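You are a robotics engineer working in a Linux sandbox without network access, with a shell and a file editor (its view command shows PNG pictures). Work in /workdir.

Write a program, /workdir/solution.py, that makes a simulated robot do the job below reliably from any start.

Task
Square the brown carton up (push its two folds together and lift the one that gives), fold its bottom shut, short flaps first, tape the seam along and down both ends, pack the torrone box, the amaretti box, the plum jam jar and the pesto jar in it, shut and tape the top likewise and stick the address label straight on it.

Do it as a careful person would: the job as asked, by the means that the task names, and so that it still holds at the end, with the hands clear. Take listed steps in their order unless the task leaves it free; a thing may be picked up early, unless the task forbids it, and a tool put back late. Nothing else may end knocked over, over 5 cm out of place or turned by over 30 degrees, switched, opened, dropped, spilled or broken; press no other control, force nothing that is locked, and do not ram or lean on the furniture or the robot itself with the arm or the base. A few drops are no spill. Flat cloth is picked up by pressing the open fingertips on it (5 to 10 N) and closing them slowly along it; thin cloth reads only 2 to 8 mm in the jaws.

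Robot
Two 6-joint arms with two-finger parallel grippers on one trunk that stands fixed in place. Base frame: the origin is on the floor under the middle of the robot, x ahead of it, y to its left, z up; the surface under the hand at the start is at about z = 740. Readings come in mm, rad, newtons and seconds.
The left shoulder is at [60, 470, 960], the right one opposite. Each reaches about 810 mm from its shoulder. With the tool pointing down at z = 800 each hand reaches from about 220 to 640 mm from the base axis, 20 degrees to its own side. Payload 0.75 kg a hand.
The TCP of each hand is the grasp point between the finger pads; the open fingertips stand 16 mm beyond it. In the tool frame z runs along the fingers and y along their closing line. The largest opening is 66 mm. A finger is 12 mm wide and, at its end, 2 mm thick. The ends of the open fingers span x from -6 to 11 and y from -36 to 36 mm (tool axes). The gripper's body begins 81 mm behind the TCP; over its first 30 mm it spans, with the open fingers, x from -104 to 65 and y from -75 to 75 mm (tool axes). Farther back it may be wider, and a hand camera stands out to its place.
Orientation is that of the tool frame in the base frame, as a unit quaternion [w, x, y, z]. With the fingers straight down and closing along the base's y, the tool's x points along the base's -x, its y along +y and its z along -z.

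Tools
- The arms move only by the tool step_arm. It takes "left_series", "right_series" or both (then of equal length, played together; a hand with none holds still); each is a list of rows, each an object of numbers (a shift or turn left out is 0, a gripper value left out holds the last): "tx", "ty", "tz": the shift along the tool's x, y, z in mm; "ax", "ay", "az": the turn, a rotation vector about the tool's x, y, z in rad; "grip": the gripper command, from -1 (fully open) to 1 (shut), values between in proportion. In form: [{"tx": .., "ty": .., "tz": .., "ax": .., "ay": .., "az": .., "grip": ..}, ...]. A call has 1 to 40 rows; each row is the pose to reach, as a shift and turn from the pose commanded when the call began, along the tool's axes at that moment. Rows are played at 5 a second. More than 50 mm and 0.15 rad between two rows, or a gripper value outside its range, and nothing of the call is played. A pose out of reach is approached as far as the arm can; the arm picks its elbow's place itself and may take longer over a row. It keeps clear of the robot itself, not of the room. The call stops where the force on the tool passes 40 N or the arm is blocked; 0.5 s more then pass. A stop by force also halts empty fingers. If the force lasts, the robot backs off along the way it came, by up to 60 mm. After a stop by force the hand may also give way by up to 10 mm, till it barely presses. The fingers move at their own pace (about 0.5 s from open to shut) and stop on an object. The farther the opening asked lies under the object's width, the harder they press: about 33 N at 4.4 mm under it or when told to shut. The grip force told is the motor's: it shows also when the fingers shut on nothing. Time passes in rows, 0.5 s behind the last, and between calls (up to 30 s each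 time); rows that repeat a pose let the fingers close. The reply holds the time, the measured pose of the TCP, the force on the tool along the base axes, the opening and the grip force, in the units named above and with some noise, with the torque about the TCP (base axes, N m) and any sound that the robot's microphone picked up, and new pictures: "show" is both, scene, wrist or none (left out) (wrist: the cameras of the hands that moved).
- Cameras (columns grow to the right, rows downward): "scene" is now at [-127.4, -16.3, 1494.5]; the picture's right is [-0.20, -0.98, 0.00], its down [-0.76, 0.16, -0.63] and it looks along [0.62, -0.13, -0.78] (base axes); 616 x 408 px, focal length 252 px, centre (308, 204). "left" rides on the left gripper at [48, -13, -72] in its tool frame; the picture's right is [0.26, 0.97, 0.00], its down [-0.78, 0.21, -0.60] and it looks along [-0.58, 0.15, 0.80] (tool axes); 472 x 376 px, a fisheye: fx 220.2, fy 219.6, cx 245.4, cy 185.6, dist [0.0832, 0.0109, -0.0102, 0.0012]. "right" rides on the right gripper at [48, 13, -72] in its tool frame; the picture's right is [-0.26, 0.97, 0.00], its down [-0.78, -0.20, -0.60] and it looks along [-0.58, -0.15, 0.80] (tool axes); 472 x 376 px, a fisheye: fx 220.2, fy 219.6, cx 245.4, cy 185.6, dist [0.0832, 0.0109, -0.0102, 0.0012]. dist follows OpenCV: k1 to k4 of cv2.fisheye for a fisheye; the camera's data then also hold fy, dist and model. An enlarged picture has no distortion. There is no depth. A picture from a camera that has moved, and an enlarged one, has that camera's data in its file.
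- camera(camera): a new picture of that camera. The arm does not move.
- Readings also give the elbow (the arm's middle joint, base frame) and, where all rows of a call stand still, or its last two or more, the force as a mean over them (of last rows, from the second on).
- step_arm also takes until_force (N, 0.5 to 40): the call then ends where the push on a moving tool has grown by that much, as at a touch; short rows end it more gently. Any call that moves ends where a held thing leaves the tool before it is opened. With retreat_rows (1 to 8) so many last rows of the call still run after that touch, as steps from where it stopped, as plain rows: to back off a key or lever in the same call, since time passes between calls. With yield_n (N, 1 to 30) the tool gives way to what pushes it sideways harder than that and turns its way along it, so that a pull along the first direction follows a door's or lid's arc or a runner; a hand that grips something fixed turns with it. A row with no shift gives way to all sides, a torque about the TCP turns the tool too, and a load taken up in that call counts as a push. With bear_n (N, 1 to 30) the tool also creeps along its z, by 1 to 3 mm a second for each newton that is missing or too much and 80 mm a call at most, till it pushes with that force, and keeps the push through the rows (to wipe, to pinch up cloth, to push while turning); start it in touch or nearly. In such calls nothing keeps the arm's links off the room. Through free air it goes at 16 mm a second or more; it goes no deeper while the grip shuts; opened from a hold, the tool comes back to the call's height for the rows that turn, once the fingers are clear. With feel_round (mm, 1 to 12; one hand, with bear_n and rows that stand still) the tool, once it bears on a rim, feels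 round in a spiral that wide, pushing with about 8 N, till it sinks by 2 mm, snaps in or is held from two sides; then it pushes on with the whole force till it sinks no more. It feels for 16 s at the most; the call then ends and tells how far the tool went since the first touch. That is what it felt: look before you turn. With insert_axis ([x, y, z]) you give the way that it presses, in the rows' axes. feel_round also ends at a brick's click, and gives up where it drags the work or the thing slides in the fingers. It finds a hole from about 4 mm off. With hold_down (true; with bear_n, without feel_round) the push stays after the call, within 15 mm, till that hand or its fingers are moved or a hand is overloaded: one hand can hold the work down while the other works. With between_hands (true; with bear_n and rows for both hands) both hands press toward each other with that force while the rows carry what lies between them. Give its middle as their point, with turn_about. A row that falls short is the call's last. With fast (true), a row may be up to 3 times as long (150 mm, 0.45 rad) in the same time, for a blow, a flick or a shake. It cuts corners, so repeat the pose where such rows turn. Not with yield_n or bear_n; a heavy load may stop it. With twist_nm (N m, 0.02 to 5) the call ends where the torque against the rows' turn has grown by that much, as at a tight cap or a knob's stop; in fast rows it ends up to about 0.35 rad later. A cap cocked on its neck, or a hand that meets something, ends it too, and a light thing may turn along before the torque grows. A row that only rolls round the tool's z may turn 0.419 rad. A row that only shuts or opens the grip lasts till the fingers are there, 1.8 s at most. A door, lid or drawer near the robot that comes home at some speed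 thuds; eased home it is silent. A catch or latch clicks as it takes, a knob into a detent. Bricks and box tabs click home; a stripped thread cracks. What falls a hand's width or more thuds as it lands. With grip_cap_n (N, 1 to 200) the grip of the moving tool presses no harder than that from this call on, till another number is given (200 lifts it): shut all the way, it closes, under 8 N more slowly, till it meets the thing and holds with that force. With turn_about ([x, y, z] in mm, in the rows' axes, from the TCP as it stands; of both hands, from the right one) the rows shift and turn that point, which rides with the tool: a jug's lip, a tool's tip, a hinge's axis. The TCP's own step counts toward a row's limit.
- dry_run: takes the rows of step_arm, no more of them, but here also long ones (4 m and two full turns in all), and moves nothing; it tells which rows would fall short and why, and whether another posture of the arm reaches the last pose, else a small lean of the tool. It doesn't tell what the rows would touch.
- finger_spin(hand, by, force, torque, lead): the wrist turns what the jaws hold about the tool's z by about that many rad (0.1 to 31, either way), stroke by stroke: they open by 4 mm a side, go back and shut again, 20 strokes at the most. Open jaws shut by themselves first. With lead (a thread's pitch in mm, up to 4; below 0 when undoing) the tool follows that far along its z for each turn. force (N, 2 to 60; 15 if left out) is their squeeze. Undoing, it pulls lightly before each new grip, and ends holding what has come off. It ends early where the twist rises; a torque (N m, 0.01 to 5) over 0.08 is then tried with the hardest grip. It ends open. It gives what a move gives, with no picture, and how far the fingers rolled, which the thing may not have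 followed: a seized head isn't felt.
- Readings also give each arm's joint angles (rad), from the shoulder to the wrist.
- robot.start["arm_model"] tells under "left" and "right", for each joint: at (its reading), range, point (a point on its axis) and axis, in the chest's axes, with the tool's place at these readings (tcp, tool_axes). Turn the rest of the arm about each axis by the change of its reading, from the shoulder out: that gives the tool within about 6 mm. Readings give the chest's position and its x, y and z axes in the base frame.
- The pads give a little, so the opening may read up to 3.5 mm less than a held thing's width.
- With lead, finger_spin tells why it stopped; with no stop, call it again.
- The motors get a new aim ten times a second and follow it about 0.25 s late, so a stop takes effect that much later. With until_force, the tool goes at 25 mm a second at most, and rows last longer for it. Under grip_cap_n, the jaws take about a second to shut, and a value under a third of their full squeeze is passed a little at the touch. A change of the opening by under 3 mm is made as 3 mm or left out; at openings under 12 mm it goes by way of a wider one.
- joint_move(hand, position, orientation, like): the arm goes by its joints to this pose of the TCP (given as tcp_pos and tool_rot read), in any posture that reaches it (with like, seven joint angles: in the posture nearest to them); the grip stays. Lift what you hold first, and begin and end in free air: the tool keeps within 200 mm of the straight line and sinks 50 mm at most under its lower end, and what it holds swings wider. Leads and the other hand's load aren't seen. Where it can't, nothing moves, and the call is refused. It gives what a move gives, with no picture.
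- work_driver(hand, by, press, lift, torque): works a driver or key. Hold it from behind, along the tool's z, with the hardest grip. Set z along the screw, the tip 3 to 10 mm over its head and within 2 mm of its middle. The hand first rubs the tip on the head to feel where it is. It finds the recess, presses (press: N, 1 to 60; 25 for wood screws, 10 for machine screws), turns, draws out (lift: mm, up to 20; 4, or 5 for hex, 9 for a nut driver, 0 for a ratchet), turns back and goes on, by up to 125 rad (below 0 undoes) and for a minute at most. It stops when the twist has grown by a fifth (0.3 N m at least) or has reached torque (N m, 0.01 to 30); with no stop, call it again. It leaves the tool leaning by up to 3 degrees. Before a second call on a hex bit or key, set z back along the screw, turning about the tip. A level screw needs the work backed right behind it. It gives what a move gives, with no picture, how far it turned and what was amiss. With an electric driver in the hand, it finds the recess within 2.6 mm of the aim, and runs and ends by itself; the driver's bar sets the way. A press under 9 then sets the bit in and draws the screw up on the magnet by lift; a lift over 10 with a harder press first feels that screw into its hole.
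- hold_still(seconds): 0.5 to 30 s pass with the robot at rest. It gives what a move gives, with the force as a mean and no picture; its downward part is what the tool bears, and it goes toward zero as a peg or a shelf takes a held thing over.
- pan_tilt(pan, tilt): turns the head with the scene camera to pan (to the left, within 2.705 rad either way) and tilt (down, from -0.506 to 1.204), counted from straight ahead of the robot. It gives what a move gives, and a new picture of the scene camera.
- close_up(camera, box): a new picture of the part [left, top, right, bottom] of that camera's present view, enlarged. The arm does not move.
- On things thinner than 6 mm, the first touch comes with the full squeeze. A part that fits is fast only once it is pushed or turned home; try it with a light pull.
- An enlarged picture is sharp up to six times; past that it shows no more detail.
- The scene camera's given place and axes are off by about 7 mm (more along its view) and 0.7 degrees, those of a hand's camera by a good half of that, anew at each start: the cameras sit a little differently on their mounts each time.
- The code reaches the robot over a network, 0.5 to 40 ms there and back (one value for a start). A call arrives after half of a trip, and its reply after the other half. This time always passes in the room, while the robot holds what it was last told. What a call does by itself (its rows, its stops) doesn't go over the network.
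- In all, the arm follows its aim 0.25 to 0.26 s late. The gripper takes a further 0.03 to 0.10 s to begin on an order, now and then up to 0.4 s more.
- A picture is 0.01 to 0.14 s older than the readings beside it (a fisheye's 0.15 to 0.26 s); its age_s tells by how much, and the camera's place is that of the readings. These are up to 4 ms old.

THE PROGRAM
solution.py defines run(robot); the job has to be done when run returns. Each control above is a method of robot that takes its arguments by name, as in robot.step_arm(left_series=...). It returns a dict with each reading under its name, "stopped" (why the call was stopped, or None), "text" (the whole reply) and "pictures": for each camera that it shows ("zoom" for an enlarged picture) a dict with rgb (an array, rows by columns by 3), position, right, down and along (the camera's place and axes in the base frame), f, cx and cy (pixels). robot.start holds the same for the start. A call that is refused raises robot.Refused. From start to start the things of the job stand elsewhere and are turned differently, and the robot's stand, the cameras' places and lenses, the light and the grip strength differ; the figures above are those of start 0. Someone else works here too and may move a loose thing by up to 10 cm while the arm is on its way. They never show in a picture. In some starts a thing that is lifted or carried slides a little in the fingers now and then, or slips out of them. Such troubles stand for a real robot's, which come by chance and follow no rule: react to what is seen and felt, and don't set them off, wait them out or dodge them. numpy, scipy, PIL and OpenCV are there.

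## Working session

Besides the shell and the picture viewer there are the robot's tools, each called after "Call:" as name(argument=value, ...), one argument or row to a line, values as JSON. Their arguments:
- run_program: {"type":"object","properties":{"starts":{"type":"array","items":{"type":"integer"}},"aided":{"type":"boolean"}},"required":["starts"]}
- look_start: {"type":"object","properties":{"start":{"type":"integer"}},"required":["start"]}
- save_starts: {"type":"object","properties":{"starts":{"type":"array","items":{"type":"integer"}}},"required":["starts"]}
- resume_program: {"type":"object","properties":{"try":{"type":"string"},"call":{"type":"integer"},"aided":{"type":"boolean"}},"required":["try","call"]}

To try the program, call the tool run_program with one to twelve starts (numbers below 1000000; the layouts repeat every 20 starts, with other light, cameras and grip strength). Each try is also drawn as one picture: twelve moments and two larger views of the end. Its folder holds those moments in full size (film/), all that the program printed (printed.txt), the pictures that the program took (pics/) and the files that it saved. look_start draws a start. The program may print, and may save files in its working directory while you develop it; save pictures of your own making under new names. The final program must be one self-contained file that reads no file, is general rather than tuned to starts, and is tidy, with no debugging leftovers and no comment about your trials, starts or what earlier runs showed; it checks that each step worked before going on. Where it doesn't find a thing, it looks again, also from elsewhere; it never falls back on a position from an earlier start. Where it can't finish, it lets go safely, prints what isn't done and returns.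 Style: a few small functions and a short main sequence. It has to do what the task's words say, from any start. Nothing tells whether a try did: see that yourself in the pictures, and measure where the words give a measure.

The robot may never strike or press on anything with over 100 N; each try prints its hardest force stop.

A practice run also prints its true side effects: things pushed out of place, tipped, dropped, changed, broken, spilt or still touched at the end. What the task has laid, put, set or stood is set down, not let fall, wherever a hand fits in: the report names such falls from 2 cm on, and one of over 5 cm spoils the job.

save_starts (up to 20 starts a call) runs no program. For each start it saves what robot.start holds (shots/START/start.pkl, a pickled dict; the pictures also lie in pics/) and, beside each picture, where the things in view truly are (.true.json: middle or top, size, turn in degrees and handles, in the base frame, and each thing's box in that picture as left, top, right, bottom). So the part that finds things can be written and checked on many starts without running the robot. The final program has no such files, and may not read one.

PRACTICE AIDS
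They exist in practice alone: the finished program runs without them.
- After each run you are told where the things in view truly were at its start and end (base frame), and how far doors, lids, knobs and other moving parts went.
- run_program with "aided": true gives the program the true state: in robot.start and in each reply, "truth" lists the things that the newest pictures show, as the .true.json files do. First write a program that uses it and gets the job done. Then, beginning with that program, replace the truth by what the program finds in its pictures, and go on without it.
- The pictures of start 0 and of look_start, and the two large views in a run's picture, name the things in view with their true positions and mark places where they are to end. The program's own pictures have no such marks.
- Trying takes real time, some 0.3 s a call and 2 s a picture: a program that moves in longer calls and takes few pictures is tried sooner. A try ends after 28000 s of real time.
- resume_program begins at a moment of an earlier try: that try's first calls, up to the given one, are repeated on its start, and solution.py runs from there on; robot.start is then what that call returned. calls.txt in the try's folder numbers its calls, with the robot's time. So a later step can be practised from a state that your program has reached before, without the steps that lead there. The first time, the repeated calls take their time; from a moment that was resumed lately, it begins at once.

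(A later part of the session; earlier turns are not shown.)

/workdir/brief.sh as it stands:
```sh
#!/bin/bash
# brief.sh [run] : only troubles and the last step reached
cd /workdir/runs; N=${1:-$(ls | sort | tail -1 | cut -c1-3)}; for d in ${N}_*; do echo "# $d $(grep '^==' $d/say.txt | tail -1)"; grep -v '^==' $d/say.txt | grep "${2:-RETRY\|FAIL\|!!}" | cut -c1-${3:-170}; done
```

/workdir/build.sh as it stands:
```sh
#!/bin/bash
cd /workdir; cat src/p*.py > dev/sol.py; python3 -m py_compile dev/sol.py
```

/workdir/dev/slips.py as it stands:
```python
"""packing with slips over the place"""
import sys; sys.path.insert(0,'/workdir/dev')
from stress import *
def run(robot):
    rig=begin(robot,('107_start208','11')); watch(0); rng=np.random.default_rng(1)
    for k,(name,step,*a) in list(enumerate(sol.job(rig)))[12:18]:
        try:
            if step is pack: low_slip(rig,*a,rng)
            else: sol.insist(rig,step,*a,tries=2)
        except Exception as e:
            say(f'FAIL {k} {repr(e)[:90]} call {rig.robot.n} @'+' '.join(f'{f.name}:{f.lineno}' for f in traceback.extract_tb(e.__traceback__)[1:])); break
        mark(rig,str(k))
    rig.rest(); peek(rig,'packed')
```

Call:
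resume_program(
  try="107_start208",
  call=671,
  aided=true,
)

```text
start 208: the program ran to its end; ended at 1136 s after 137 calls; force stops 0; side effects: plum jam jar was let fall 2 cm into its place; picture: runs/108_start208/film.png
truly, at the start (base frame, mm): brown carton middle [345.0, -170.0, 742.0], turned -90.0 degrees; torrone box middle [272.0, 0.0, 755.0], turned -12.0 degrees; brown carton inside top [295.0, -170.0, 823.0], turned -90.0 degrees; amaretti box middle [393.0, 40.0, 758.0], turned -89.0 degrees; plum jam jar middle [376.0, 163.0, 770.0], turned -15.0 degrees; pesto jar middle [238.0, 108.0, 770.0], turned -164.0 degrees; address label middle [505.0, 40.0, 815.0], turned -90.0 degrees; brown carton left wall middle [345.0, -135.0, 748.0], turned to 2.0 degrees (shut 90.0, open 0.0); brown carton left top flap middle [437.0, -135.0, 748.0], turned to 0.0 degrees (shut 90.0, open 0.0); brown carton front top flap middle [441.0, -170.0, 742.0], turned to 0.0 degrees (shut 90.0, open 0.0); brown carton back wall middle [345.0, -330.0, 751.0], turned to 178.0 degrees (shut 90.0, open 0.0); brown carton left bottom flap middle [253.0, -135.0, 748.0], turned to 0.0 degrees (shut 90.0, open 0.0); brown carton front bottom flap middle [249.0, -170.0, 742.0], turned to 0.0 degrees (shut 90.0, open 0.0); brown carton back top flap middle [441.0, -330.0, 751.0], turned to 0.0 degrees (shut 90.0, open 0.0); label feeder middle [531.0, 40.0, 777.0], turned -90.0 degrees; brown carton back bottom flap middle [249.0, -330.0, 751.0], turned to 0.0 degrees (shut 90.0, open 0.0)
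truly, at the end (base frame, mm): brown carton middle [410.0, 16.0, 797.0], turned -89.0 degrees; torrone box middle [329.0, -66.0, 762.0], turned 2.0 degrees; amaretti box middle [329.0, 98.0, 765.0], turned 3.0 degrees; plum jam jar middle [364.0, 9.0, 773.0], turned -15.0 degrees; pesto jar middle [295.0, 6.0, 773.0], turned -170.0 degrees; address label middle [505.0, 40.0, 815.0], turned -90.0 degrees; red tape gun middle [444.0, -663.0, 769.0], turned 15.0 degrees; brown carton left top flap middle [324.0, 165.0, 866.0], turned to -65.3 degrees (shut 90.0, open 0.0); brown carton right top flap middle [333.0, -143.0, 866.0], turned to -65.3 degrees (shut 90.0, open 0.0); brown carton left wall middle [327.0, 128.0, 797.0], turned to 87.6 degrees (shut 90.0, open 0.0); brown carton right wall middle [331.0, -106.0, 797.0], turned to 87.6 degrees (shut 90.0, open 0.0)
truly, parts that move: brown carton left wall turns from 90 (shut) to 0 (open) degrees: 2 at the start, 2 to 135 on the way, 87.6 at the end; brown carton left top flap turns from 90 (shut) to 0 (open) degrees: 0 at the start, -109.5 to 0 on the way, -65.3 at the end; brown carton front top flap turns from 90 (shut) to 0 (open) degrees: 0 at the start, -103.3 to 5.1 on the way, -61.2 at the end; brown carton back wall turns from 90 (shut) to 0 (open) degrees: 178 at the start, 45 to 178 on the way, 92.4 at the end; brown carton left bottom flap turns from 90 (shut) to 0 (open) degrees: 0 at the start, 0 to 166.5 on the way, 89.7 at the end; brown carton front bottom flap turns from 90 (shut) to 0 (open) degrees: 0 at the start, -0.6 to 90.6 on the way, 90 at the end; brown carton back top flap turns from 90 (shut) to 0 (open) degrees: 0 at the start, -103.8 to 5.5 on the way, -61.8 at the end; brown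 carton back bottom flap turns from 90 (shut) to 0 (open) degrees: 0 at the start, -0.5 to 90.5 on the way, 90 at the end
```

```bash
cd /workdir; ./brief.sh 108 "RETRY\|FAIL\|!!\|MISS\|drop\|low slip" 170; cat solution.py; grep -n "def feel_for" -A8 dev/sol.py
```

```text
# 108_start208 == 17 call 806 t 1135 real 1880
  low slip torrone box call 689
  low slip amaretti box call 727
  low slip plum jam jar call 764
  low slip pesto jar call 794
import sys; sys.path.insert(0,'/workdir/dev')
from slips import run
1727:def feel_for(rig, arm, thing, goal, away):
1728-    """After a slip over the goal, feels for the thing straight below the hand, and slides it into place."""
1729-    rig.grip([arm], thing.opening)
1730-    rig.reach({arm: [at(z=goal[2, 3] + 3 - arm.pose[2, 3]) @ arm.pose]}, speed=50)
1731-    rig.grip([arm], 0, thing.squeeze)
1732-    rig.play({arm: [goal]}, speed=25, touch=True)
1733-    let_go(rig, arm, thing, away)
1734-
1735-
```

```bash
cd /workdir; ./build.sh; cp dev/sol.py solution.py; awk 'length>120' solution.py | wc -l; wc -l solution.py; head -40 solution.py
```

```text
0
2381 solution.py
"""Makes up a carton, packs it, tapes it shut and labels it.

Lengths are in mm and angles in degrees, except joint angles (rad). Poses are 4 x 4 matrices; the pose of a hand
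is that of the point between its fingertips.
"""
import re
from collections import namedtuple
from contextlib import suppress
from functools import cache, cached_property, partial
from itertools import islice, pairwise, product

import cv2
import numpy as np
from numpy.linalg import inv, norm
from scipy.spatial.transform import Rotation

TABLE = 740.0


class Trouble(Exception):
    """A step did not come out as it should."""


def check(ok, what):
    if not ok:
        raise Trouble(what)


# ------------------------------------------------------------------------------------------------------ geometry

Part = namedtuple('Part', 'pose half sides')


def vec(*values):
    return np.array(values, float)


def unit(v):
    return v / norm(v, axis=-1, keepdims=True)
```

Call:
run_program(
  starts=[252,253,254,255,256,257,258,259,260,261,262,263],
)

```text
start 252: the program ran to its end; ended at 1242 s after 890 calls; force stops 0; side effects: none; picture: runs/109_start252/film.png
truly, at the start (base frame, mm): brown carton middle [422.0, -136.0, 742.0], turned -68.0 degrees; torrone box middle [420.0, 95.0, 755.0], turned -84.0 degrees; brown carton inside top [376.0, -154.0, 823.0], turned -68.0 degrees; amaretti box middle [507.0, 107.0, 758.0], turned -74.0 degrees; plum jam jar middle [306.0, 66.0, 770.0], turned -82.0 degrees; pesto jar middle [366.0, 247.0, 770.0], turned -75.0 degrees; address label middle [626.0, 69.0, 815.0], turned -89.0 degrees; brown carton front bottom flap middle [333.0, -172.0, 742.0], turned to 0.0 degrees (shut 90.0, open 0.0); brown carton left bottom flap middle [323.0, -138.0, 748.0], turned to 0.0 degrees (shut 90.0, open 0.0); brown carton back bottom flap middle [393.0, -320.0, 751.0], turned to 0.0 degrees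 (shut 90.0, open 0.0); brown carton left wall middle [409.0, -103.0, 748.0], turned to 2.0 degrees (shut 90.0, open 0.0); brown carton back wall middle [483.0, -284.0, 751.0], turned to 178.0 degrees (shut 90.0, open 0.0); brown carton left top flap middle [494.0, -68.0, 748.0], turned to 0.0 degrees (shut 90.0, open 0.0); brown carton front top flap middle [511.0, -99.0, 742.0], turned to 0.0 degrees (shut 90.0, open 0.0); brown carton back top flap middle [572.0, -247.0, 751.0], turned to 0.0 degrees (shut 90.0, open 0.0); label feeder middle [652.0, 70.0, 777.0], turned -89.0 degrees
truly, at the end (base frame, mm): brown carton middle [435.0, -152.0, 797.0], turned -58.0 degrees; address label middle [405.0, -179.0, 855.0], turned -148.0 degrees; brown carton right top flap middle [407.0, -263.0, 848.0], turned to 92.1 degrees (shut 90.0, open 0.0); red tape gun middle [449.0, -508.0, 769.0], turned 15.0 degrees; brown carton right wall middle [430.0, -297.0, 797.0], turned to 87.7 degrees (shut 90.0, open 0.0); brown carton back top flap middle [335.0, -223.0, 853.0], turned to 90.3 degrees (shut 90.0, open 0.0); brown carton back wall middle [300.0, -244.0, 797.0], turned to 92.3 degrees (shut 90.0, open 0.0); brown carton front top flap middle [401.0, -173.0, 853.0], turned to 90.3 degrees (shut 90.0, open 0.0); brown carton left top flap middle [328.0, -133.0, 849.0], turned to 90.0 degrees (shut 90.0, open 0.0)
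truly, parts that move: brown carton front bottom flap turns from 90 (shut) to 0 (open) degrees: 0 at the start, 0 to 90.6 on the way, 90 at the end; brown carton left bottom flap turns from 90 (shut) to 0 (open) degrees: 0 at the start, 0 to 166.9 on the way, 89.7 at the end; brown carton back bottom flap turns from 90 (shut) to 0 (open) degrees: 0 at the start, 0 to 90.6 on the way, 90 at the end; brown carton left wall turns from 90 (shut) to 0 (open) degrees: 2 at the start, 2 to 135 on the way, 87.7 at the end; brown carton back wall turns from 90 (shut) to 0 (open) degrees: 178 at the start, 45 to 178 on the way, 92.3 at the end; brown carton left top flap turns from 90 (shut) to 0 (open) degrees: 0 at the start, -109.7 to 143.5 on the way, 90 at the end; brown carton front top flap turns from 90 (shut) to 0 (open) degrees: 0 at the start, -104.2 to 90.3 on the way, 90.3 at the end; brown carton back top flap turns from 90 (shut) to 0 (open) degrees: 0 at the start, -107.2 to 90.4 on the way, 90.3 at the end
The carton is packed, taped and labelled.

start 253: the program ran to its end; ended at 1253 s after 886 calls; force stops 0; side effects: none; picture: runs/109_start253/film.png
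truly, at the start (base frame, mm): brown carton middle [339.0, -158.0, 742.0], turned -62.0 degrees; torrone box middle [405.0, 184.0, 755.0], turned 159.0 degrees; brown carton inside top [295.0, -181.0, 823.0], turned -62.0 degrees; amaretti box middle [462.0, 63.0, 758.0], turned -50.0 degrees; plum jam jar middle [272.0, 34.0, 770.0], turned -87.0 degrees; pesto jar middle [263.0, 126.0, 770.0], turned -68.0 degrees; address label middle [577.0, 69.0, 815.0], turned -84.0 degrees; brown carton back wall middle [414.0, -299.0, 751.0], turned to 178.0 degrees (shut 90.0, open 0.0); brown carton back bottom flap middle [329.0, -344.0, 751.0], turned to 0.0 degrees (shut 90.0, open 0.0); brown carton back top flap middle [499.0, -254.0, 751.0], turned to 0.0 degrees (shut 90.0, open 0.0); brown carton left wall middle [322.0, -127.0, 748.0], turned to 2.0 degrees (shut 90.0, open 0.0); brown carton front bottom flap middle [254.0, -203.0, 742.0], turned to 0.0 degrees (shut 90.0, open 0.0); brown carton front top flap middle [424.0, -113.0, 742.0], turned to 0.0 degrees (shut 90.0, open 0.0); brown carton left bottom flap middle [241.0, -171.0, 748.0], turned to 0.0 degrees (shut 90.0, open 0.0); brown carton left top flap middle [404.0, -83.0, 748.0], turned to 0.0 degrees (shut 90.0, open 0.0); red tape gun middle [414.0, -512.0, 769.0], turned 29.0 degrees
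truly, at the end (base frame, mm): brown carton middle [400.0, -149.0, 797.0], turned -57.0 degrees; address label middle [368.0, -177.0, 855.0], turned -147.0 degrees; red tape gun middle [417.0, -512.0, 769.0], turned 28.0 degrees; brown carton right top flap middle [374.0, -261.0, 848.0], turned to 92.2 degrees (shut 90.0, open 0.0); brown carton right wall middle [397.0, -295.0, 797.0], turned to 87.7 degrees (shut 90.0, open 0.0); brown carton back top flap middle [301.0, -222.0, 853.0], turned to 90.2 degrees (shut 90.0, open 0.0); brown carton front top flap middle [366.0, -172.0, 853.0], turned to 90.3 degrees (shut 90.0, open 0.0); brown carton back wall middle [267.0, -245.0, 797.0], turned to 92.3 degrees (shut 90.0, open 0.0); brown carton left top flap middle [292.0, -133.0, 849.0], turned to 90.0 degrees (shut 90.0, open 0.0)
truly, parts that move: brown carton back wall turns from 90 (shut) to 0 (open) degrees: 178 at the start, 45 to 178 on the way, 92.3 at the end; brown carton back bottom flap turns from 90 (shut) to 0 (open) degrees: 0 at the start, 0 to 90.5 on the way, 90 at the end; brown carton back top flap turns from 90 (shut) to 0 (open) degrees: 0 at the start, -103.7 to 90.4 on the way, 90.2 at the end; brown carton left wall turns from 90 (shut) to 0 (open) degrees: 2 at the start, 2 to 135 on the way, 87.7 at the end; brown carton front bottom flap turns from 90 (shut) to 0 (open) degrees: 0 at the start, 0 to 90.6 on the way, 90 at the end; brown carton front top flap turns from 90 (shut) to 0 (open) degrees: 0 at the start, -107.1 to 90.3 on the way, 90.3 at the end; brown carton left bottom flap turns from 90 (shut) to 0 (open) degrees: 0 at the start, 0 to 167.6 on the way, 89.7 at the end; brown carton left top flap turns from 90 (shut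) to 0 (open) degrees: 0 at the start, -110.1 to 143.5 on the way, 90 at the end
The carton is packed, taped and labelled.

start 254: the program ran to its end; ended at 1280 s after 904 calls; force stops 0; side effects: none; picture: runs/109_start254/film.png
truly, at the start (base frame, mm): brown carton middle [395.0, -20.0, 742.0], turned -90.0 degrees; torrone box middle [360.0, 195.0, 755.0], turned -89.0 degrees; brown carton inside top [345.0, -20.0, 823.0], turned -90.0 degrees; amaretti box middle [443.0, 190.0, 758.0], turned -89.0 degrees; plum jam jar middle [271.0, 140.0, 770.0], turned -75.0 degrees; pesto jar middle [370.0, 320.0, 770.0], turned 120.0 degrees; address label middle [555.0, 190.0, 815.0], turned -90.0 degrees; brown carton left bottom flap middle [303.0, 15.0, 748.0], turned to 0.0 degrees (shut 90.0, open 0.0); brown carton left wall middle [395.0, 15.0, 748.0], turned to 2.0 degrees (shut 90.0, open 0.0); brown carton front bottom flap middle [299.0, -20.0, 742.0], turned to 0.0 degrees (shut 90.0, open 0.0); brown carton left top flap middle [487.0, 15.0, 748.0], turned to 0.0 degrees (shut 90.0, open 0.0); brown carton front top flap middle [491.0, -20.0, 742.0], turned to 0.0 degrees (shut 90.0, open 0.0); brown carton back wall middle [395.0, -180.0, 751.0], turned to 178.0 degrees (shut 90.0, open 0.0); brown carton back bottom flap middle [299.0, -180.0, 751.0], turned to 0.0 degrees (shut 90.0, open 0.0); brown carton back top flap middle [491.0, -180.0, 751.0], turned to 0.0 degrees (shut 90.0, open 0.0); label feeder middle [581.0, 190.0, 777.0], turned -90.0 degrees
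truly, at the end (base frame, mm): brown carton middle [405.0, 25.0, 797.0], turned -86.0 degrees; address label middle [367.0, 12.0, 855.0], turned -176.0 degrees; red tape gun middle [419.0, -395.0, 769.0], turned 9.0 degrees; label feeder middle [581.0, 190.0, 777.0], turned -90.0 degrees; brown carton left top flap middle [320.0, 92.0, 849.0], turned to 90.0 degrees (shut 90.0, open 0.0); brown carton right wall middle [331.0, -101.0, 797.0], turned to 87.6 degrees (shut 90.0, open 0.0)
truly, parts that move: brown carton left bottom flap turns from 90 (shut) to 0 (open) degrees: 0 at the start, 0 to 164.7 on the way, 89.7 at the end; brown carton left wall turns from 90 (shut) to 0 (open) degrees: 2 at the start, 2 to 135 on the way, 87.6 at the end; brown carton front bottom flap turns from 90 (shut) to 0 (open) degrees: 0 at the start, 0 to 90.5 on the way, 90 at the end; brown carton left top flap turns from 90 (shut) to 0 (open) degrees: 0 at the start, -109.9 to 143.8 on the way, 90 at the end; brown carton front top flap turns from 90 (shut) to 0 (open) degrees: 0 at the start, -106 to 90.3 on the way, 90.3 at the end; brown carton back wall turns from 90 (shut) to 0 (open) degrees: 178 at the start, 45 to 178 on the way, 92.4 at the end; brown carton back bottom flap turns from 90 (shut) to 0 (open) degrees: 0 at the start, 0 to 90.6 on the way, 90 at the end; brown carton back top flap turns from 90 (shut) to 0 (open) degrees: 0 at the start, -103.5 to 90.3 on the way, 90.2 at the end
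The carton is packed, taped and labelled.

start 255: the program ran to its end; ended at 491 s after 427 calls; force stops 0; side effects: none; picture: runs/109_start255/film.png
truly, at the start (base frame, mm): torrone box middle [618.0, 194.0, 755.0], turned -11.0 degrees; brown carton inside top [374.0, -116.0, 823.0], turned -94.0 degrees; amaretti box middle [468.0, 130.0, 758.0], turned -84.0 degrees; plum jam jar middle [358.0, 101.0, 770.0], turned -87.0 degrees; pesto jar middle [365.0, 257.0, 770.0], turned -32.0 degrees; address label middle [592.0, 60.0, 815.0], turned -103.0 degrees; brown carton left bottom flap middle [334.0, -78.0, 748.0], turned to 0.0 degrees (shut 90.0, open 0.0); brown carton front bottom flap middle [328.0, -112.0, 742.0], turned to 0.0 degrees (shut 90.0, open 0.0); brown carton back bottom flap middle [316.0, -272.0, 751.0], turned to 0.0 degrees (shut 90.0, open 0.0); brown carton left wall middle [426.0, -84.0, 748.0], turned to 2.0 degrees (shut 90.0, open 0.0); brown carton back wall middle [412.0, -279.0, 751.0], turned to 178.0 degrees (shut 90.0, open 0.0); brown carton left top flap middle [519.0, -91.0, 748.0], turned to 0.0 degrees (shut 90.0, open 0.0); brown carton front top flap middle [520.0, -126.0, 742.0], turned to 0.0 degrees (shut 90.0, open 0.0); label feeder middle [617.0, 55.0, 777.0], turned -103.0 degrees; brown carton back top flap middle [508.0, -286.0, 751.0], turned to 0.0 degrees (shut 90.0, open 0.0)
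truly, at the end (base frame, mm): torrone box middle [687.0, 178.0, 755.0], turned -11.0 degrees; brown carton inside top [374.0, -116.0, 823.0], turned -94.0 degrees; amaretti box middle [585.0, 449.0, 758.0], turned 1.0 degrees; plum jam jar middle [585.0, 357.0, 770.0], turned -87.0 degrees; pesto jar middle [479.0, 389.0, 770.0], turned -32.0 degrees; address label middle [592.0, 60.0, 815.0], turned -103.0 degrees; red tape gun middle [462.0, -614.0, 769.0], turned 16.0 degrees; brown carton right wall middle [410.0, -314.0, 745.0], turned to 2.0 degrees (shut 90.0, open 0.0); brown carton back wall middle [412.0, -279.0, 751.0], turned to 178.0 degrees (shut 90.0, open 0.0); brown carton right bottom flap middle [317.0, -307.0, 745.0], turned to -0.0 degrees (shut 90.0, open 0.0); brown carton back bottom flap middle [316.0, -272.0, 751.0], turned to 0.0 degrees (shut 90.0, open 0.0); brown carton back top flap middle [508.0, -286.0, 751.0], turned to 0.0 degrees (shut 90.0, open 0.0)
truly, parts that move: brown carton left bottom flap turns from 90 (shut) to 0 (open) degrees: 0 at the start, 0 to 0 on the way, 0 at the end; brown carton front bottom flap turns from 90 (shut) to 0 (open) degrees: 0 at the start, 0 to 0 on the way, 0 at the end; brown carton back bottom flap turns from 90 (shut) to 0 (open) degrees: 0 at the start, 0 to 0 on the way, 0 at the end; brown carton left wall turns from 90 (shut) to 0 (open) degrees: 2 at the start, 2 to 2 on the way, 2 at the end; brown carton back wall turns from 90 (shut) to 0 (open) degrees: 178 at the start, 178 to 178 on the way, 178 at the end; brown carton left top flap turns from 90 (shut) to 0 (open) degrees: 0 at the start, 0 to 0 on the way, 0 at the end; brown carton front top flap turns from 90 (shut) to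 0 (open) degrees: 0 at the start, 0 to 0 on the way, 0 at the end; brown carton back top flap turns from 90 (shut) to 0 (open) degrees: 0 at the start, 0 to 0 on the way, 0 at the end
Stopped, as the hand cannot get at the torrone box. Not done: make room to work; slide the flat carton clear; square the carton up; stand it on its head; fold the short bottom flaps; fold the long bottom flaps; tape the bottom; turn the carton upright; spread the long top flaps; spread the short top flaps; pack the torrone box; push it to the right end; pack the amaretti box; push it to the left end; pack the plum jam jar; pack the pesto jar; fold the short top flaps; fold the long top flaps; tape the top; stick the label on; press it down; put the tape gun back.

start 256: the program ran to its end; ended at 1217 s after 876 calls; force stops 0; side effects: none; picture: runs/109_start256/film.png
truly, at the start (base frame, mm): brown carton middle [302.0, -201.0, 742.0], turned -97.0 degrees; torrone box middle [310.0, 45.0, 755.0], turned -89.0 degrees; brown carton inside top [253.0, -195.0, 823.0], turned -97.0 degrees; amaretti box middle [407.0, 106.0, 758.0], turned 63.0 degrees; plum jam jar middle [231.0, 5.0, 770.0], turned -101.0 degrees; pesto jar middle [238.0, 104.0, 770.0], turned -76.0 degrees; address label middle [556.0, 41.0, 815.0], turned -79.0 degrees; brown carton back top flap middle [378.0, -371.0, 751.0], turned to 0.0 degrees (shut 90.0, open 0.0); brown carton back wall middle [282.0, -359.0, 751.0], turned to 178.0 degrees (shut 90.0, open 0.0); brown carton front top flap middle [398.0, -213.0, 742.0], turned to 0.0 degrees (shut 90.0, open 0.0); label feeder middle [581.0, 46.0, 777.0], turned -79.0 degrees; brown carton left top flap middle [398.0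, -177.0, 748.0], turned to 0.0 degrees (shut 90.0, open 0.0); brown carton left wall middle [306.0, -166.0, 748.0], turned to 2.0 degrees (shut 90.0, open 0.0); red tape gun middle [390.0, -578.0, 769.0], turned 22.0 degrees; leaflet middle [716.0, -300.0, 873.0], turned -94.0 degrees; brown carton left bottom flap middle [215.0, -154.0, 748.0], turned to 0.0 degrees (shut 90.0, open 0.0)
truly, at the end (base frame, mm): brown carton middle [407.0, -153.0, 797.0], turned -57.0 degrees; address label middle [375.0, -183.0, 855.0], turned -146.0 degrees; brown carton right top flap middle [381.0, -264.0, 847.0], turned to 92.3 degrees (shut 90.0, open 0.0); red tape gun middle [390.0, -578.0, 769.0], turned 21.0 degrees; brown carton right wall middle [404.0, -298.0, 797.0], turned to 88.1 degrees (shut 90.0, open 0.0); brown carton back top flap middle [307.0, -225.0, 853.0], turned to 90.2 degrees (shut 90.0, open 0.0); brown carton front top flap middle [373.0, -175.0, 853.0], turned to 90.3 degrees (shut 90.0, open 0.0); brown carton back wall middle [273.0, -247.0, 797.0], turned to 91.9 degrees (shut 90.0, open 0.0); brown carton left top flap middle [300.0, -136.0, 849.0], turned to 90.1 degrees (shut 90.0, open 0.0); leaflet middle [716.0, -300.0, 873.0], turned -94.0 degrees
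truly, parts that move: brown carton back top flap turns from 90 (shut) to 0 (open) degrees: 0 at the start, -103.3 to 90.4 on the way, 90.2 at the end; brown carton back wall turns from 90 (shut) to 0 (open) degrees: 178 at the start, 45 to 178 on the way, 91.9 at the end; brown carton front top flap turns from 90 (shut) to 0 (open) degrees: 0 at the start, -106.4 to 90.3 on the way, 90.3 at the end; brown carton left top flap turns from 90 (shut) to 0 (open) degrees: 0 at the start, -104.2 to 143.8 on the way, 90.1 at the end; brown carton left wall turns from 90 (shut) to 0 (open) degrees: 2 at the start, 2 to 135 on the way, 88.1 at the end; brown carton left bottom flap turns from 90 (shut) to 0 (open) degrees: 0 at the start, 0 to 153.3 on the way, 89.7 at the end; brown carton back bottom flap turns from 90 (shut) to 0 (open) degrees: 0 at the start, -1.2 to 90.7 on the way, 90 at the end; brown carton front bottom flap turns from 90 (shut) to 0 (open) degrees: 0 at the start, -1.2 to 90.4 on the way, 90 at the end
The carton is packed, taped and labelled.

start 257: the program ran to its end; ended at 1267 s after 922 calls; force stops 0; side effects: none; picture: runs/109_start257/film.png
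truly, at the start (base frame, mm): brown carton middle [345.0, -170.0, 742.0], turned -90.0 degrees; torrone box middle [310.0, 45.0, 755.0], turned -89.0 degrees; brown carton inside top [295.0, -170.0, 823.0], turned -90.0 degrees; amaretti box middle [393.0, 40.0, 758.0], turned -89.0 degrees; plum jam jar middle [223.0, 106.0, 770.0], turned 140.0 degrees; pesto jar middle [308.0, 180.0, 770.0], turned 1.0 degrees; address label middle [505.0, 40.0, 815.0], turned -90.0 degrees; brown carton back top flap middle [441.0, -330.0, 751.0], turned to 0.0 degrees (shut 90.0, open 0.0); brown carton back wall middle [345.0, -330.0, 751.0], turned to 178.0 degrees (shut 90.0, open 0.0); label feeder middle [531.0, 40.0, 777.0], turned -90.0 degrees; brown carton front top flap middle [441.0, -170.0, 742.0], turned to 0.0 degrees (shut 90.0, open 0.0); brown carton left top flap middle [437.0, -135.0, 748.0], turned to 0.0 degrees (shut 90.0, open 0.0); brown carton back bottom flap middle [249.0, -330.0, 751.0], turned to 0.0 degrees (shut 90.0, open 0.0); brown carton left wall middle [345.0, -135.0, 748.0], turned to 2.0 degrees (shut 90.0, open 0.0); red tape gun middle [369.0, -546.0, 769.0], turned 10.0 degrees; leaflet middle [734.0, -250.0, 873.0], turned -90.0 degrees
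truly, at the end (base frame, mm): brown carton middle [404.0, -156.0, 797.0], turned -57.0 degrees; address label middle [375.0, -181.0, 855.0], turned -147.0 degrees; red tape gun middle [370.0, -546.0, 769.0], turned 9.0 degrees; brown carton right top flap middle [377.0, -267.0, 848.0], turned to 92.2 degrees (shut 90.0, open 0.0); brown carton right wall middle [401.0, -301.0, 797.0], turned to 87.7 degrees (shut 90.0, open 0.0); brown carton back top flap middle [304.0, -228.0, 853.0], turned to 90.2 degrees (shut 90.0, open 0.0); brown carton front top flap middle [370.0, -178.0, 853.0], turned to 90.3 degrees (shut 90.0, open 0.0); brown carton back wall middle [270.0, -250.0, 797.0], turned to 92.3 degrees (shut 90.0, open 0.0); brown carton left top flap middle [297.0, -138.0, 849.0], turned to 90.0 degrees (shut 90.0, open 0.0)
truly, parts that move: brown carton back top flap turns from 90 (shut) to 0 (open) degrees: 0 at the start, -103.8 to 90.3 on the way, 90.2 at the end; brown carton back wall turns from 90 (shut) to 0 (open) degrees: 178 at the start, 45 to 178 on the way, 92.3 at the end; brown carton front top flap turns from 90 (shut) to 0 (open) degrees: 0 at the start, -107.3 to 90.3 on the way, 90.3 at the end; brown carton left top flap turns from 90 (shut) to 0 (open) degrees: 0 at the start, -109 to 143.7 on the way, 90 at the end; brown carton back bottom flap turns from 90 (shut) to 0 (open) degrees: 0 at the start, -0.4 to 90.5 on the way, 90 at the end; brown carton left wall turns from 90 (shut) to 0 (open) degrees: 2 at the start, 2 to 135 on the way, 87.7 at the end; brown carton front bottom flap turns from 90 (shut) to 0 (open) degrees: 0 at the start, -0.6 to 90.6 on the way, 90 at the end; brown carton left bottom flap turns from 90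 (shut) to 0 (open) degrees: 0 at the start, 0 to 167.7 on the way, 89.7 at the end
The carton is packed, taped and labelled.

start 258: the program ran to its end; ended at 1258 s after 901 calls; force stops 0; side effects: none; picture: runs/109_start258/film.png
truly, at the start (base frame, mm): brown carton middle [390.0, -112.0, 742.0], turned -67.0 degrees; torrone box middle [409.0, 246.0, 755.0], turned -95.0 degrees; brown carton inside top [345.0, -131.0, 823.0], turned -67.0 degrees; amaretti box middle [524.0, 227.0, 758.0], turned -80.0 degrees; plum jam jar middle [527.0, 104.0, 770.0], turned 20.0 degrees; pesto jar middle [354.0, 94.0, 770.0], turned -74.0 degrees; address label middle [615.0, 177.0, 815.0], turned -96.0 degrees; brown carton left bottom flap middle [292.0, -116.0, 748.0], turned to 0.0 degrees (shut 90.0, open 0.0); brown carton left wall middle [377.0, -79.0, 748.0], turned to 2.0 degrees (shut 90.0, open 0.0); brown carton front bottom flap middle [302.0, -149.0, 742.0], turned to 0.0 degrees (shut 90.0, open 0.0); brown carton left top flap middle [462.0, -43.0, 748.0], turned to 0.0 degrees (shut 90.0, open 0.0); brown carton front top flap middle [479.0, -74.0, 742.0], turned to 0.0 degrees (shut 90.0, open 0.0); brown carton back bottom flap middle [364.0, -297.0, 751.0], turned to 0.0 degrees (shut 90.0, open 0.0); brown carton back wall middle [453.0, -259.0, 751.0], turned to 178.0 degrees (shut 90.0, open 0.0); brown carton back top flap middle [542.0, -221.0, 751.0], turned to 0.0 degrees (shut 90.0, open 0.0)
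truly, at the end (base frame, mm): brown carton middle [437.0, -147.0, 797.0], turned -57.0 degrees; address label middle [403.0, -174.0, 855.0], turned -147.0 degrees; brown carton right top flap middle [411.0, -259.0, 848.0], turned to 92.1 degrees (shut 90.0, open 0.0); brown carton right wall middle [435.0, -293.0, 797.0], turned to 87.7 degrees (shut 90.0, open 0.0); red tape gun middle [501.0, -441.0, 769.0], turned -3.0 degrees; brown carton back top flap middle [338.0, -220.0, 853.0], turned to 90.2 degrees (shut 90.0, open 0.0); brown carton back wall middle [304.0, -243.0, 797.0], turned to 92.3 degrees (shut 90.0, open 0.0); brown carton front top flap middle [403.0, -170.0, 853.0], turned to 90.3 degrees (shut 90.0, open 0.0); brown carton left top flap middle [330.0, -131.0, 849.0], turned to 90.0 degrees (shut 90.0, open 0.0)
truly, parts that move: brown carton left bottom flap turns from 90 (shut) to 0 (open) degrees: 0 at the start, 0 to 168.7 on the way, 89.7 at the end; brown carton left wall turns from 90 (shut) to 0 (open) degrees: 2 at the start, 2 to 135 on the way, 87.7 at the end; brown carton front bottom flap turns from 90 (shut) to 0 (open) degrees: 0 at the start, 0 to 90.6 on the way, 90 at the end; brown carton left top flap turns from 90 (shut) to 0 (open) degrees: 0 at the start, -108.5 to 143.4 on the way, 90 at the end; brown carton front top flap turns from 90 (shut) to 0 (open) degrees: 0 at the start, -104.3 to 90.3 on the way, 90.3 at the end; brown carton back bottom flap turns from 90 (shut) to 0 (open) degrees: 0 at the start, 0 to 90.5 on the way, 90 at the end; brown carton back wall turns from 90 (shut) to 0 (open) degrees: 178 at the start, 45 to 178 on the way, 92.3 at the end; brown carton back top flap turns from 90 (shut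) to 0 (open) degrees: 0 at the start, -107.2 to 90.4 on the way, 90.2 at the end
The carton is packed, taped and labelled.

start 259: the program ran to its end; ended at 1252 s after 880 calls; force stops 0; side effects: none; picture: runs/109_start259/film.png
truly, at the start (base frame, mm): brown carton middle [386.0, -151.0, 742.0], turned -124.0 degrees; torrone box middle [296.0, 94.0, 755.0], turned -91.0 degrees; brown carton inside top [345.0, -124.0, 823.0], turned -124.0 degrees; amaretti box middle [393.0, 90.0, 758.0], turned -89.0 degrees; plum jam jar middle [262.0, 219.0, 770.0], turned -55.0 degrees; pesto jar middle [380.0, 220.0, 770.0], turned -88.0 degrees; address label middle [490.0, 82.0, 815.0], turned -77.0 degrees; label feeder middle [515.0, 88.0, 777.0], turned -77.0 degrees; brown carton left bottom flap middle [329.0, -71.0, 748.0], turned to 0.0 degrees (shut 90.0, open 0.0); brown carton front bottom flap middle [306.0, -98.0, 742.0], turned to 0.0 degrees (shut 90.0, open 0.0); brown carton left wall middle [405.0, -122.0, 748.0], turned to 2.0 degrees (shut 90.0, open 0.0); brown carton back bottom flap middle [217.0, -231.0, 751.0], turned to 0.0 degrees (shut 90.0, open 0.0); brown carton back wall middle [297.0, -284.0, 751.0], turned to 178.0 degrees (shut 90.0, open 0.0); brown carton left top flap middle [482.0, -174.0, 748.0], turned to 0.0 degrees (shut 90.0, open 0.0); brown carton front top flap middle [466.0, -205.0, 742.0], turned to 0.0 degrees (shut 90.0, open 0.0); brown carton back top flap middle [377.0, -338.0, 751.0], turned to 0.0 degrees (shut 90.0, open 0.0)
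truly, at the end (base frame, mm): brown carton middle [403.0, -160.0, 797.0], turned -58.0 degrees; address label middle [372.0, -186.0, 855.0], turned -148.0 degrees; brown carton right top flap middle [374.0, -272.0, 848.0], turned to 92.2 degrees (shut 90.0, open 0.0); red tape gun middle [359.0, -535.0, 769.0], turned 0.0 degrees; brown carton right wall middle [397.0, -305.0, 797.0], turned to 87.7 degrees (shut 90.0, open 0.0); brown carton back top flap middle [302.0, -231.0, 853.0], turned to 90.2 degrees (shut 90.0, open 0.0); brown carton front top flap middle [368.0, -182.0, 853.0], turned to 90.3 degrees (shut 90.0, open 0.0); brown carton back wall middle [267.0, -252.0, 797.0], turned to 92.3 degrees (shut 90.0, open 0.0); brown carton left top flap middle [296.0, -141.0, 849.0], turned to 90.0 degrees (shut 90.0, open 0.0)
truly, parts that move: brown carton left bottom flap turns from 90 (shut) to 0 (open) degrees: 0 at the start, 0 to 166.4 on the way, 89.7 at the end; brown carton front bottom flap turns from 90 (shut) to 0 (open) degrees: 0 at the start, 0 to 90.6 on the way, 90 at the end; brown carton left wall turns from 90 (shut) to 0 (open) degrees: 2 at the start, 2 to 135 on the way, 87.7 at the end; brown carton back bottom flap turns from 90 (shut) to 0 (open) degrees: 0 at the start, 0 to 90.5 on the way, 90 at the end; brown carton back wall turns from 90 (shut) to 0 (open) degrees: 178 at the start, 45 to 178 on the way, 92.3 at the end; brown carton left top flap turns from 90 (shut) to 0 (open) degrees: 0 at the start, -110.7 to 143.5 on the way, 90 at the end; brown carton front top flap turns from 90 (shut) to 0 (open) degrees: 0 at the start, -107.4 to 90.3 on the way, 90.3 at the end; brown carton back top flap turns from 90 (shut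) to 0 (open) degrees: 0 at the start, -103.7 to 90.4 on the way, 90.2 at the end
The carton is packed, taped and labelled.

start 260: the program ran to its end; ended at 1274 s after 891 calls; force stops 0; side effects: none; picture: runs/109_start260/film.png
truly, at the start (base frame, mm): brown carton middle [357.0, -122.0, 742.0], turned -78.0 degrees; torrone box middle [370.0, 230.0, 755.0], turned 90.0 degrees; brown carton inside top [309.0, -133.0, 823.0], turned -78.0 degrees; amaretti box middle [451.0, 140.0, 758.0], turned 88.0 degrees; plum jam jar middle [285.0, 119.0, 770.0], turned -88.0 degrees; pesto jar middle [268.0, 240.0, 770.0], turned -101.0 degrees; address label middle [580.0, 196.0, 815.0], turned -70.0 degrees; brown carton left wall middle [350.0, -88.0, 748.0], turned to 2.0 degrees (shut 90.0, open 0.0); brown carton left bottom flap middle [260.0, -107.0, 748.0], turned to 0.0 degrees (shut 90.0, open 0.0); brown carton left top flap middle [440.0, -68.0, 748.0], turned to 0.0 degrees (shut 90.0, open 0.0); brown carton front bottom flap middle [263.0, -143.0, 742.0], turned to 0.0 degrees (shut 90.0, open 0.0); brown carton front top flap middle [451.0, -101.0, 742.0], turned to 0.0 degrees (shut 90.0, open 0.0); brown carton back wall middle [392.0, -278.0, 751.0], turned to 178.0 degrees (shut 90.0, open 0.0); brown carton back bottom flap middle [297.0, -299.0, 751.0], turned to 0.0 degrees (shut 90.0, open 0.0); brown carton back top flap middle [486.0, -258.0, 751.0], turned to 0.0 degrees (shut 90.0, open 0.0); label feeder middle [604.0, 205.0, 777.0], turned -70.0 degrees
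truly, at the end (base frame, mm): brown carton middle [407.0, -154.0, 797.0], turned -58.0 degrees; address label middle [374.0, -182.0, 855.0], turned -149.0 degrees; brown carton right top flap middle [377.0, -266.0, 848.0], turned to 92.2 degrees (shut 90.0, open 0.0); brown carton right wall middle [400.0, -300.0, 797.0], turned to 87.7 degrees (shut 90.0, open 0.0); red tape gun middle [506.0, -443.0, 769.0], turned 15.0 degrees; brown carton back top flap middle [305.0, -224.0, 853.0], turned to 90.2 degrees (shut 90.0, open 0.0); brown carton front top flap middle [372.0, -176.0, 853.0], turned to 90.3 degrees (shut 90.0, open 0.0); brown carton back wall middle [271.0, -246.0, 797.0], turned to 92.3 degrees (shut 90.0, open 0.0); brown carton left top flap middle [300.0, -134.0, 849.0], turned to 90.0 degrees (shut 90.0, open 0.0); label feeder middle [604.0, 205.0, 777.0], turned -70.0 degrees
truly, parts that move: brown carton left wall turns from 90 (shut) to 0 (open) degrees: 2 at the start, 2 to 135 on the way, 87.7 at the end; brown carton left bottom flap turns from 90 (shut) to 0 (open) degrees: 0 at the start, 0 to 166.2 on the way, 89.7 at the end; brown carton left top flap turns from 90 (shut) to 0 (open) degrees: 0 at the start, -108.6 to 143.5 on the way, 90 at the end; brown carton front bottom flap turns from 90 (shut) to 0 (open) degrees: 0 at the start, 0 to 90.6 on the way, 90 at the end; brown carton front top flap turns from 90 (shut) to 0 (open) degrees: 0 at the start, -107 to 90.3 on the way, 90.3 at the end; brown carton back wall turns from 90 (shut) to 0 (open) degrees: 178 at the start, 45 to 178 on the way, 92.3 at the end; brown carton back bottom flap turns from 90 (shut) to 0 (open) degrees: 0 at the start, 0 to 90.6 on the way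, 90 at the end; brown carton back top flap turns from 90 (shut) to 0 (open) degrees: 0 at the start, -103.5 to 90.3 on the way, 90.2 at the end
The carton is packed, taped and labelled.

start 261: the program ran to its end; ended at 1230 s after 870 calls; force stops 0; side effects: none; picture: runs/109_start261/film.png
truly, at the start (base frame, mm): brown carton middle [468.0, -93.0, 742.0], turned -92.0 degrees; torrone box middle [485.0, 148.0, 755.0], turned 35.0 degrees; brown carton inside top [419.0, -91.0, 823.0], turned -92.0 degrees; amaretti box middle [477.0, 274.0, 758.0], turned -5.0 degrees; plum jam jar middle [339.0, 110.0, 770.0], turned -73.0 degrees; pesto jar middle [298.0, 189.0, 770.0], turned -90.0 degrees; address label middle [620.0, 188.0, 815.0], turned -74.0 degrees; brown carton left bottom flap middle [377.0, -54.0, 748.0], turned to 0.0 degrees (shut 90.0, open 0.0); brown carton front bottom flap middle [372.0, -89.0, 742.0], turned to 0.0 degrees (shut 90.0, open 0.0); brown carton left wall middle [470.0, -58.0, 748.0], turned to 2.0 degrees (shut 90.0, open 0.0); brown carton back bottom flap middle [365.0, -249.0, 751.0], turned to 0.0 degrees (shut 90.0, open 0.0); brown carton back wall middle [461.0, -253.0, 751.0], turned to 178.0 degrees (shut 90.0, open 0.0); brown carton left top flap middle [562.0, -62.0, 748.0], turned to 0.0 degrees (shut 90.0, open 0.0); brown carton front top flap middle [565.0, -97.0, 742.0], turned to 0.0 degrees (shut 90.0, open 0.0); brown carton back top flap middle [558.0, -257.0, 751.0], turned to 0.0 degrees (shut 90.0, open 0.0); label feeder middle [645.0, 195.0, 777.0], turned -74.0 degrees
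truly, at the end (base frame, mm): brown carton middle [434.0, -154.0, 797.0], turned -57.0 degrees; address label middle [404.0, -179.0, 855.0], turned -147.0 degrees; brown carton right top flap middle [407.0, -265.0, 848.0], turned to 92.2 degrees (shut 90.0, open 0.0); brown carton right wall middle [430.0, -299.0, 797.0], turned to 87.6 degrees (shut 90.0, open 0.0); brown carton back top flap middle [334.0, -225.0, 853.0], turned to 90.2 degrees (shut 90.0, open 0.0); red tape gun middle [556.0, -466.0, 769.0], turned 9.0 degrees; brown carton back wall middle [300.0, -247.0, 797.0], turned to 92.4 degrees (shut 90.0, open 0.0); brown carton front top flap middle [400.0, -176.0, 853.0], turned to 90.3 degrees (shut 90.0, open 0.0); brown carton left top flap middle [327.0, -136.0, 849.0], turned to 90.0 degrees (shut 90.0, open 0.0)
truly, parts that move: brown carton left bottom flap turns from 90 (shut) to 0 (open) degrees: 0 at the start, 0 to 165.9 on the way, 89.7 at the end; brown carton front bottom flap turns from 90 (shut) to 0 (open) degrees: 0 at the start, 0 to 90.6 on the way, 90 at the end; brown carton left wall turns from 90 (shut) to 0 (open) degrees: 2 at the start, 2 to 135 on the way, 87.6 at the end; brown carton back bottom flap turns from 90 (shut) to 0 (open) degrees: 0 at the start, 0 to 90.5 on the way, 90 at the end; brown carton back wall turns from 90 (shut) to 0 (open) degrees: 178 at the start, 45 to 178 on the way, 92.4 at the end; brown carton left top flap turns from 90 (shut) to 0 (open) degrees: 0 at the start, -110.5 to 143.7 on the way, 90 at the end; brown carton front top flap turns from 90 (shut) to 0 (open) degrees: 0 at the start, -106.7 to 90.3 on the way, 90.3 at the end; brown carton back top flap turns from 90 (shut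) to 0 (open) degrees: 0 at the start, -107.6 to 90.3 on the way, 90.2 at the end
The carton is packed, taped and labelled.

start 262: the program ran to its end; ended at 1281 s after 907 calls; force stops 0; side effects: none; picture: runs/109_start262/film.png
truly, at the start (base frame, mm): brown carton middle [387.0, -164.0, 742.0], turned -61.0 degrees; torrone box middle [315.0, 50.0, 755.0], turned -90.0 degrees; brown carton inside top [343.0, -187.0, 823.0], turned -61.0 degrees; amaretti box middle [397.0, 77.0, 758.0], turned -88.0 degrees; plum jam jar middle [237.0, -6.0, 770.0], turned 7.0 degrees; pesto jar middle [225.0, 67.0, 770.0], turned -88.0 degrees; address label middle [498.0, 108.0, 815.0], turned -82.0 degrees; brown carton back wall middle [464.0, -304.0, 751.0], turned to 178.0 degrees (shut 90.0, open 0.0); brown carton back bottom flap middle [379.0, -350.0, 751.0], turned to 0.0 degrees (shut 90.0, open 0.0); brown carton front bottom flap middle [302.0, -210.0, 742.0], turned to 0.0 degrees (shut 90.0, open 0.0); brown carton left wall middle [370.0, -133.0, 748.0], turned to 2.0 degrees (shut 90.0, open 0.0); brown carton back top flap middle [548.0, -258.0, 751.0], turned to 0.0 degrees (shut 90.0, open 0.0); brown carton left bottom flap middle [289.0, -177.0, 748.0], turned to 0.0 degrees (shut 90.0, open 0.0); brown carton front top flap middle [471.0, -117.0, 742.0], turned to 0.0 degrees (shut 90.0, open 0.0); label feeder middle [524.0, 112.0, 777.0], turned -82.0 degrees; brown carton left top flap middle [451.0, -88.0, 748.0], turned to 0.0 degrees (shut 90.0, open 0.0)
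truly, at the end (base frame, mm): brown carton middle [402.0, -153.0, 797.0], turned -58.0 degrees; address label middle [372.0, -177.0, 855.0], turned -148.0 degrees; brown carton right top flap middle [373.0, -265.0, 848.0], turned to 92.3 degrees (shut 90.0, open 0.0); red tape gun middle [458.0, -546.0, 769.0], turned 29.0 degrees; brown carton right wall middle [396.0, -299.0, 797.0], turned to 87.6 degrees (shut 90.0, open 0.0); brown carton back top flap middle [301.0, -224.0, 853.0], turned to 90.1 degrees (shut 90.0, open 0.0); brown carton front top flap middle [368.0, -175.0, 853.0], turned to 90.3 degrees (shut 90.0, open 0.0); brown carton back wall middle [267.0, -245.0, 797.0], turned to 92.4 degrees (shut 90.0, open 0.0); brown carton left top flap middle [296.0, -134.0, 849.0], turned to 90.0 degrees (shut 90.0, open 0.0)
truly, parts that move: brown carton back wall turns from 90 (shut) to 0 (open) degrees: 178 at the start, 45 to 178 on the way, 92.4 at the end; brown carton back bottom flap turns from 90 (shut) to 0 (open) degrees: 0 at the start, 0 to 90.5 on the way, 90 at the end; brown carton front bottom flap turns from 90 (shut) to 0 (open) degrees: 0 at the start, 0 to 90.6 on the way, 90 at the end; brown carton left wall turns from 90 (shut) to 0 (open) degrees: 2 at the start, 2 to 135 on the way, 87.6 at the end; brown carton back top flap turns from 90 (shut) to 0 (open) degrees: 0 at the start, -103.8 to 90.4 on the way, 90.1 at the end; brown carton left bottom flap turns from 90 (shut) to 0 (open) degrees: 0 at the start, 0 to 166.5 on the way, 89.7 at the end; brown carton front top flap turns from 90 (shut) to 0 (open) degrees: 0 at the start, -105.9 to 90.3 on the way, 90.3 at the end; brown carton left top flap turns from 90 (shut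) to 0 (open) degrees: 0 at the start, -110.4 to 143.6 on the way, 90 at the end
The carton is packed, taped and labelled.

start 263: the program ran to its end; ended at 1228 s after 885 calls; force stops 0; side effects: none; picture: runs/109_start263/film.png
truly, at the start (base frame, mm): brown carton middle [383.0, -190.0, 742.0], turned -107.0 degrees; torrone box middle [313.0, 33.0, 755.0], turned 51.0 degrees; brown carton inside top [336.0, -176.0, 823.0], turned -107.0 degrees; amaretti box middle [447.0, 56.0, 758.0], turned -80.0 degrees; plum jam jar middle [270.0, 156.0, 770.0], turned 31.0 degrees; pesto jar middle [434.0, 205.0, 770.0], turned 59.0 degrees; address label middle [558.0, 45.0, 815.0], turned -97.0 degrees; brown carton left wall middle [393.0, -156.0, 748.0], turned to 2.0 degrees (shut 90.0, open 0.0); brown carton back wall middle [337.0, -343.0, 751.0], turned to 178.0 degrees (shut 90.0, open 0.0); brown carton left bottom flap middle [305.0, -130.0, 748.0], turned to 0.0 degrees (shut 90.0, open 0.0); brown carton front bottom flap middle [291.0, -162.0, 742.0], turned to 0.0 degrees (shut 90.0, open 0.0); brown carton back bottom flap middle [244.0, -315.0, 751.0], turned to 0.0 degrees (shut 90.0, open 0.0); brown carton left top flap middle [482.0, -183.0, 748.0], turned to 0.0 degrees (shut 90.0, open 0.0); brown carton front top flap middle [475.0, -218.0, 742.0], turned to 0.0 degrees (shut 90.0, open 0.0); label feeder middle [584.0, 42.0, 777.0], turned -97.0 degrees; brown carton back top flap middle [429.0, -371.0, 751.0], turned to 0.0 degrees (shut 90.0, open 0.0)
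truly, at the end (base frame, mm): brown carton middle [406.0, -147.0, 797.0], turned -58.0 degrees; torrone box middle [382.0, -262.0, 762.0], turned 32.0 degrees; address label middle [375.0, -173.0, 855.0], turned -148.0 degrees; brown carton right top flap middle [377.0, -259.0, 848.0], turned to 92.2 degrees (shut 90.0, open 0.0); red tape gun middle [444.0, -543.0, 769.0], turned -3.0 degrees; brown carton right wall middle [400.0, -292.0, 797.0], turned to 87.7 degrees (shut 90.0, open 0.0); brown carton back top flap middle [305.0, -218.0, 853.0], turned to 90.2 degrees (shut 90.0, open 0.0); brown carton front top flap middle [371.0, -169.0, 853.0], turned to 90.3 degrees (shut 90.0, open 0.0); brown carton back wall middle [271.0, -239.0, 797.0], turned to 92.3 degrees (shut 90.0, open 0.0); brown carton left top flap middle [299.0, -128.0, 849.0], turned to 90.0 degrees (shut 90.0, open 0.0)
truly, parts that move: brown carton left wall turns from 90 (shut) to 0 (open) degrees: 2 at the start, 2 to 135 on the way, 87.7 at the end; brown carton back wall turns from 90 (shut) to 0 (open) degrees: 178 at the start, 45 to 178 on the way, 92.3 at the end; brown carton left bottom flap turns from 90 (shut) to 0 (open) degrees: 0 at the start, 0 to 159.9 on the way, 89.7 at the end; brown carton front bottom flap turns from 90 (shut) to 0 (open) degrees: 0 at the start, -0.2 to 90.5 on the way, 90 at the end; brown carton back bottom flap turns from 90 (shut) to 0 (open) degrees: 0 at the start, -0.3 to 90.6 on the way, 90 at the end; brown carton left top flap turns from 90 (shut) to 0 (open) degrees: 0 at the start, -110.5 to 143.6 on the way, 90 at the end; brown carton front top flap turns from 90 (shut) to 0 (open) degrees: 0 at the start, -108.2 to 90.3 on the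 way, 90.3 at the end; brown carton back top flap turns from 90 (shut) to 0 (open) degrees: 0 at the start, -103.6 to 90.4 on the way, 90.2 at the end
The carton is packed, taped and labelled.
```

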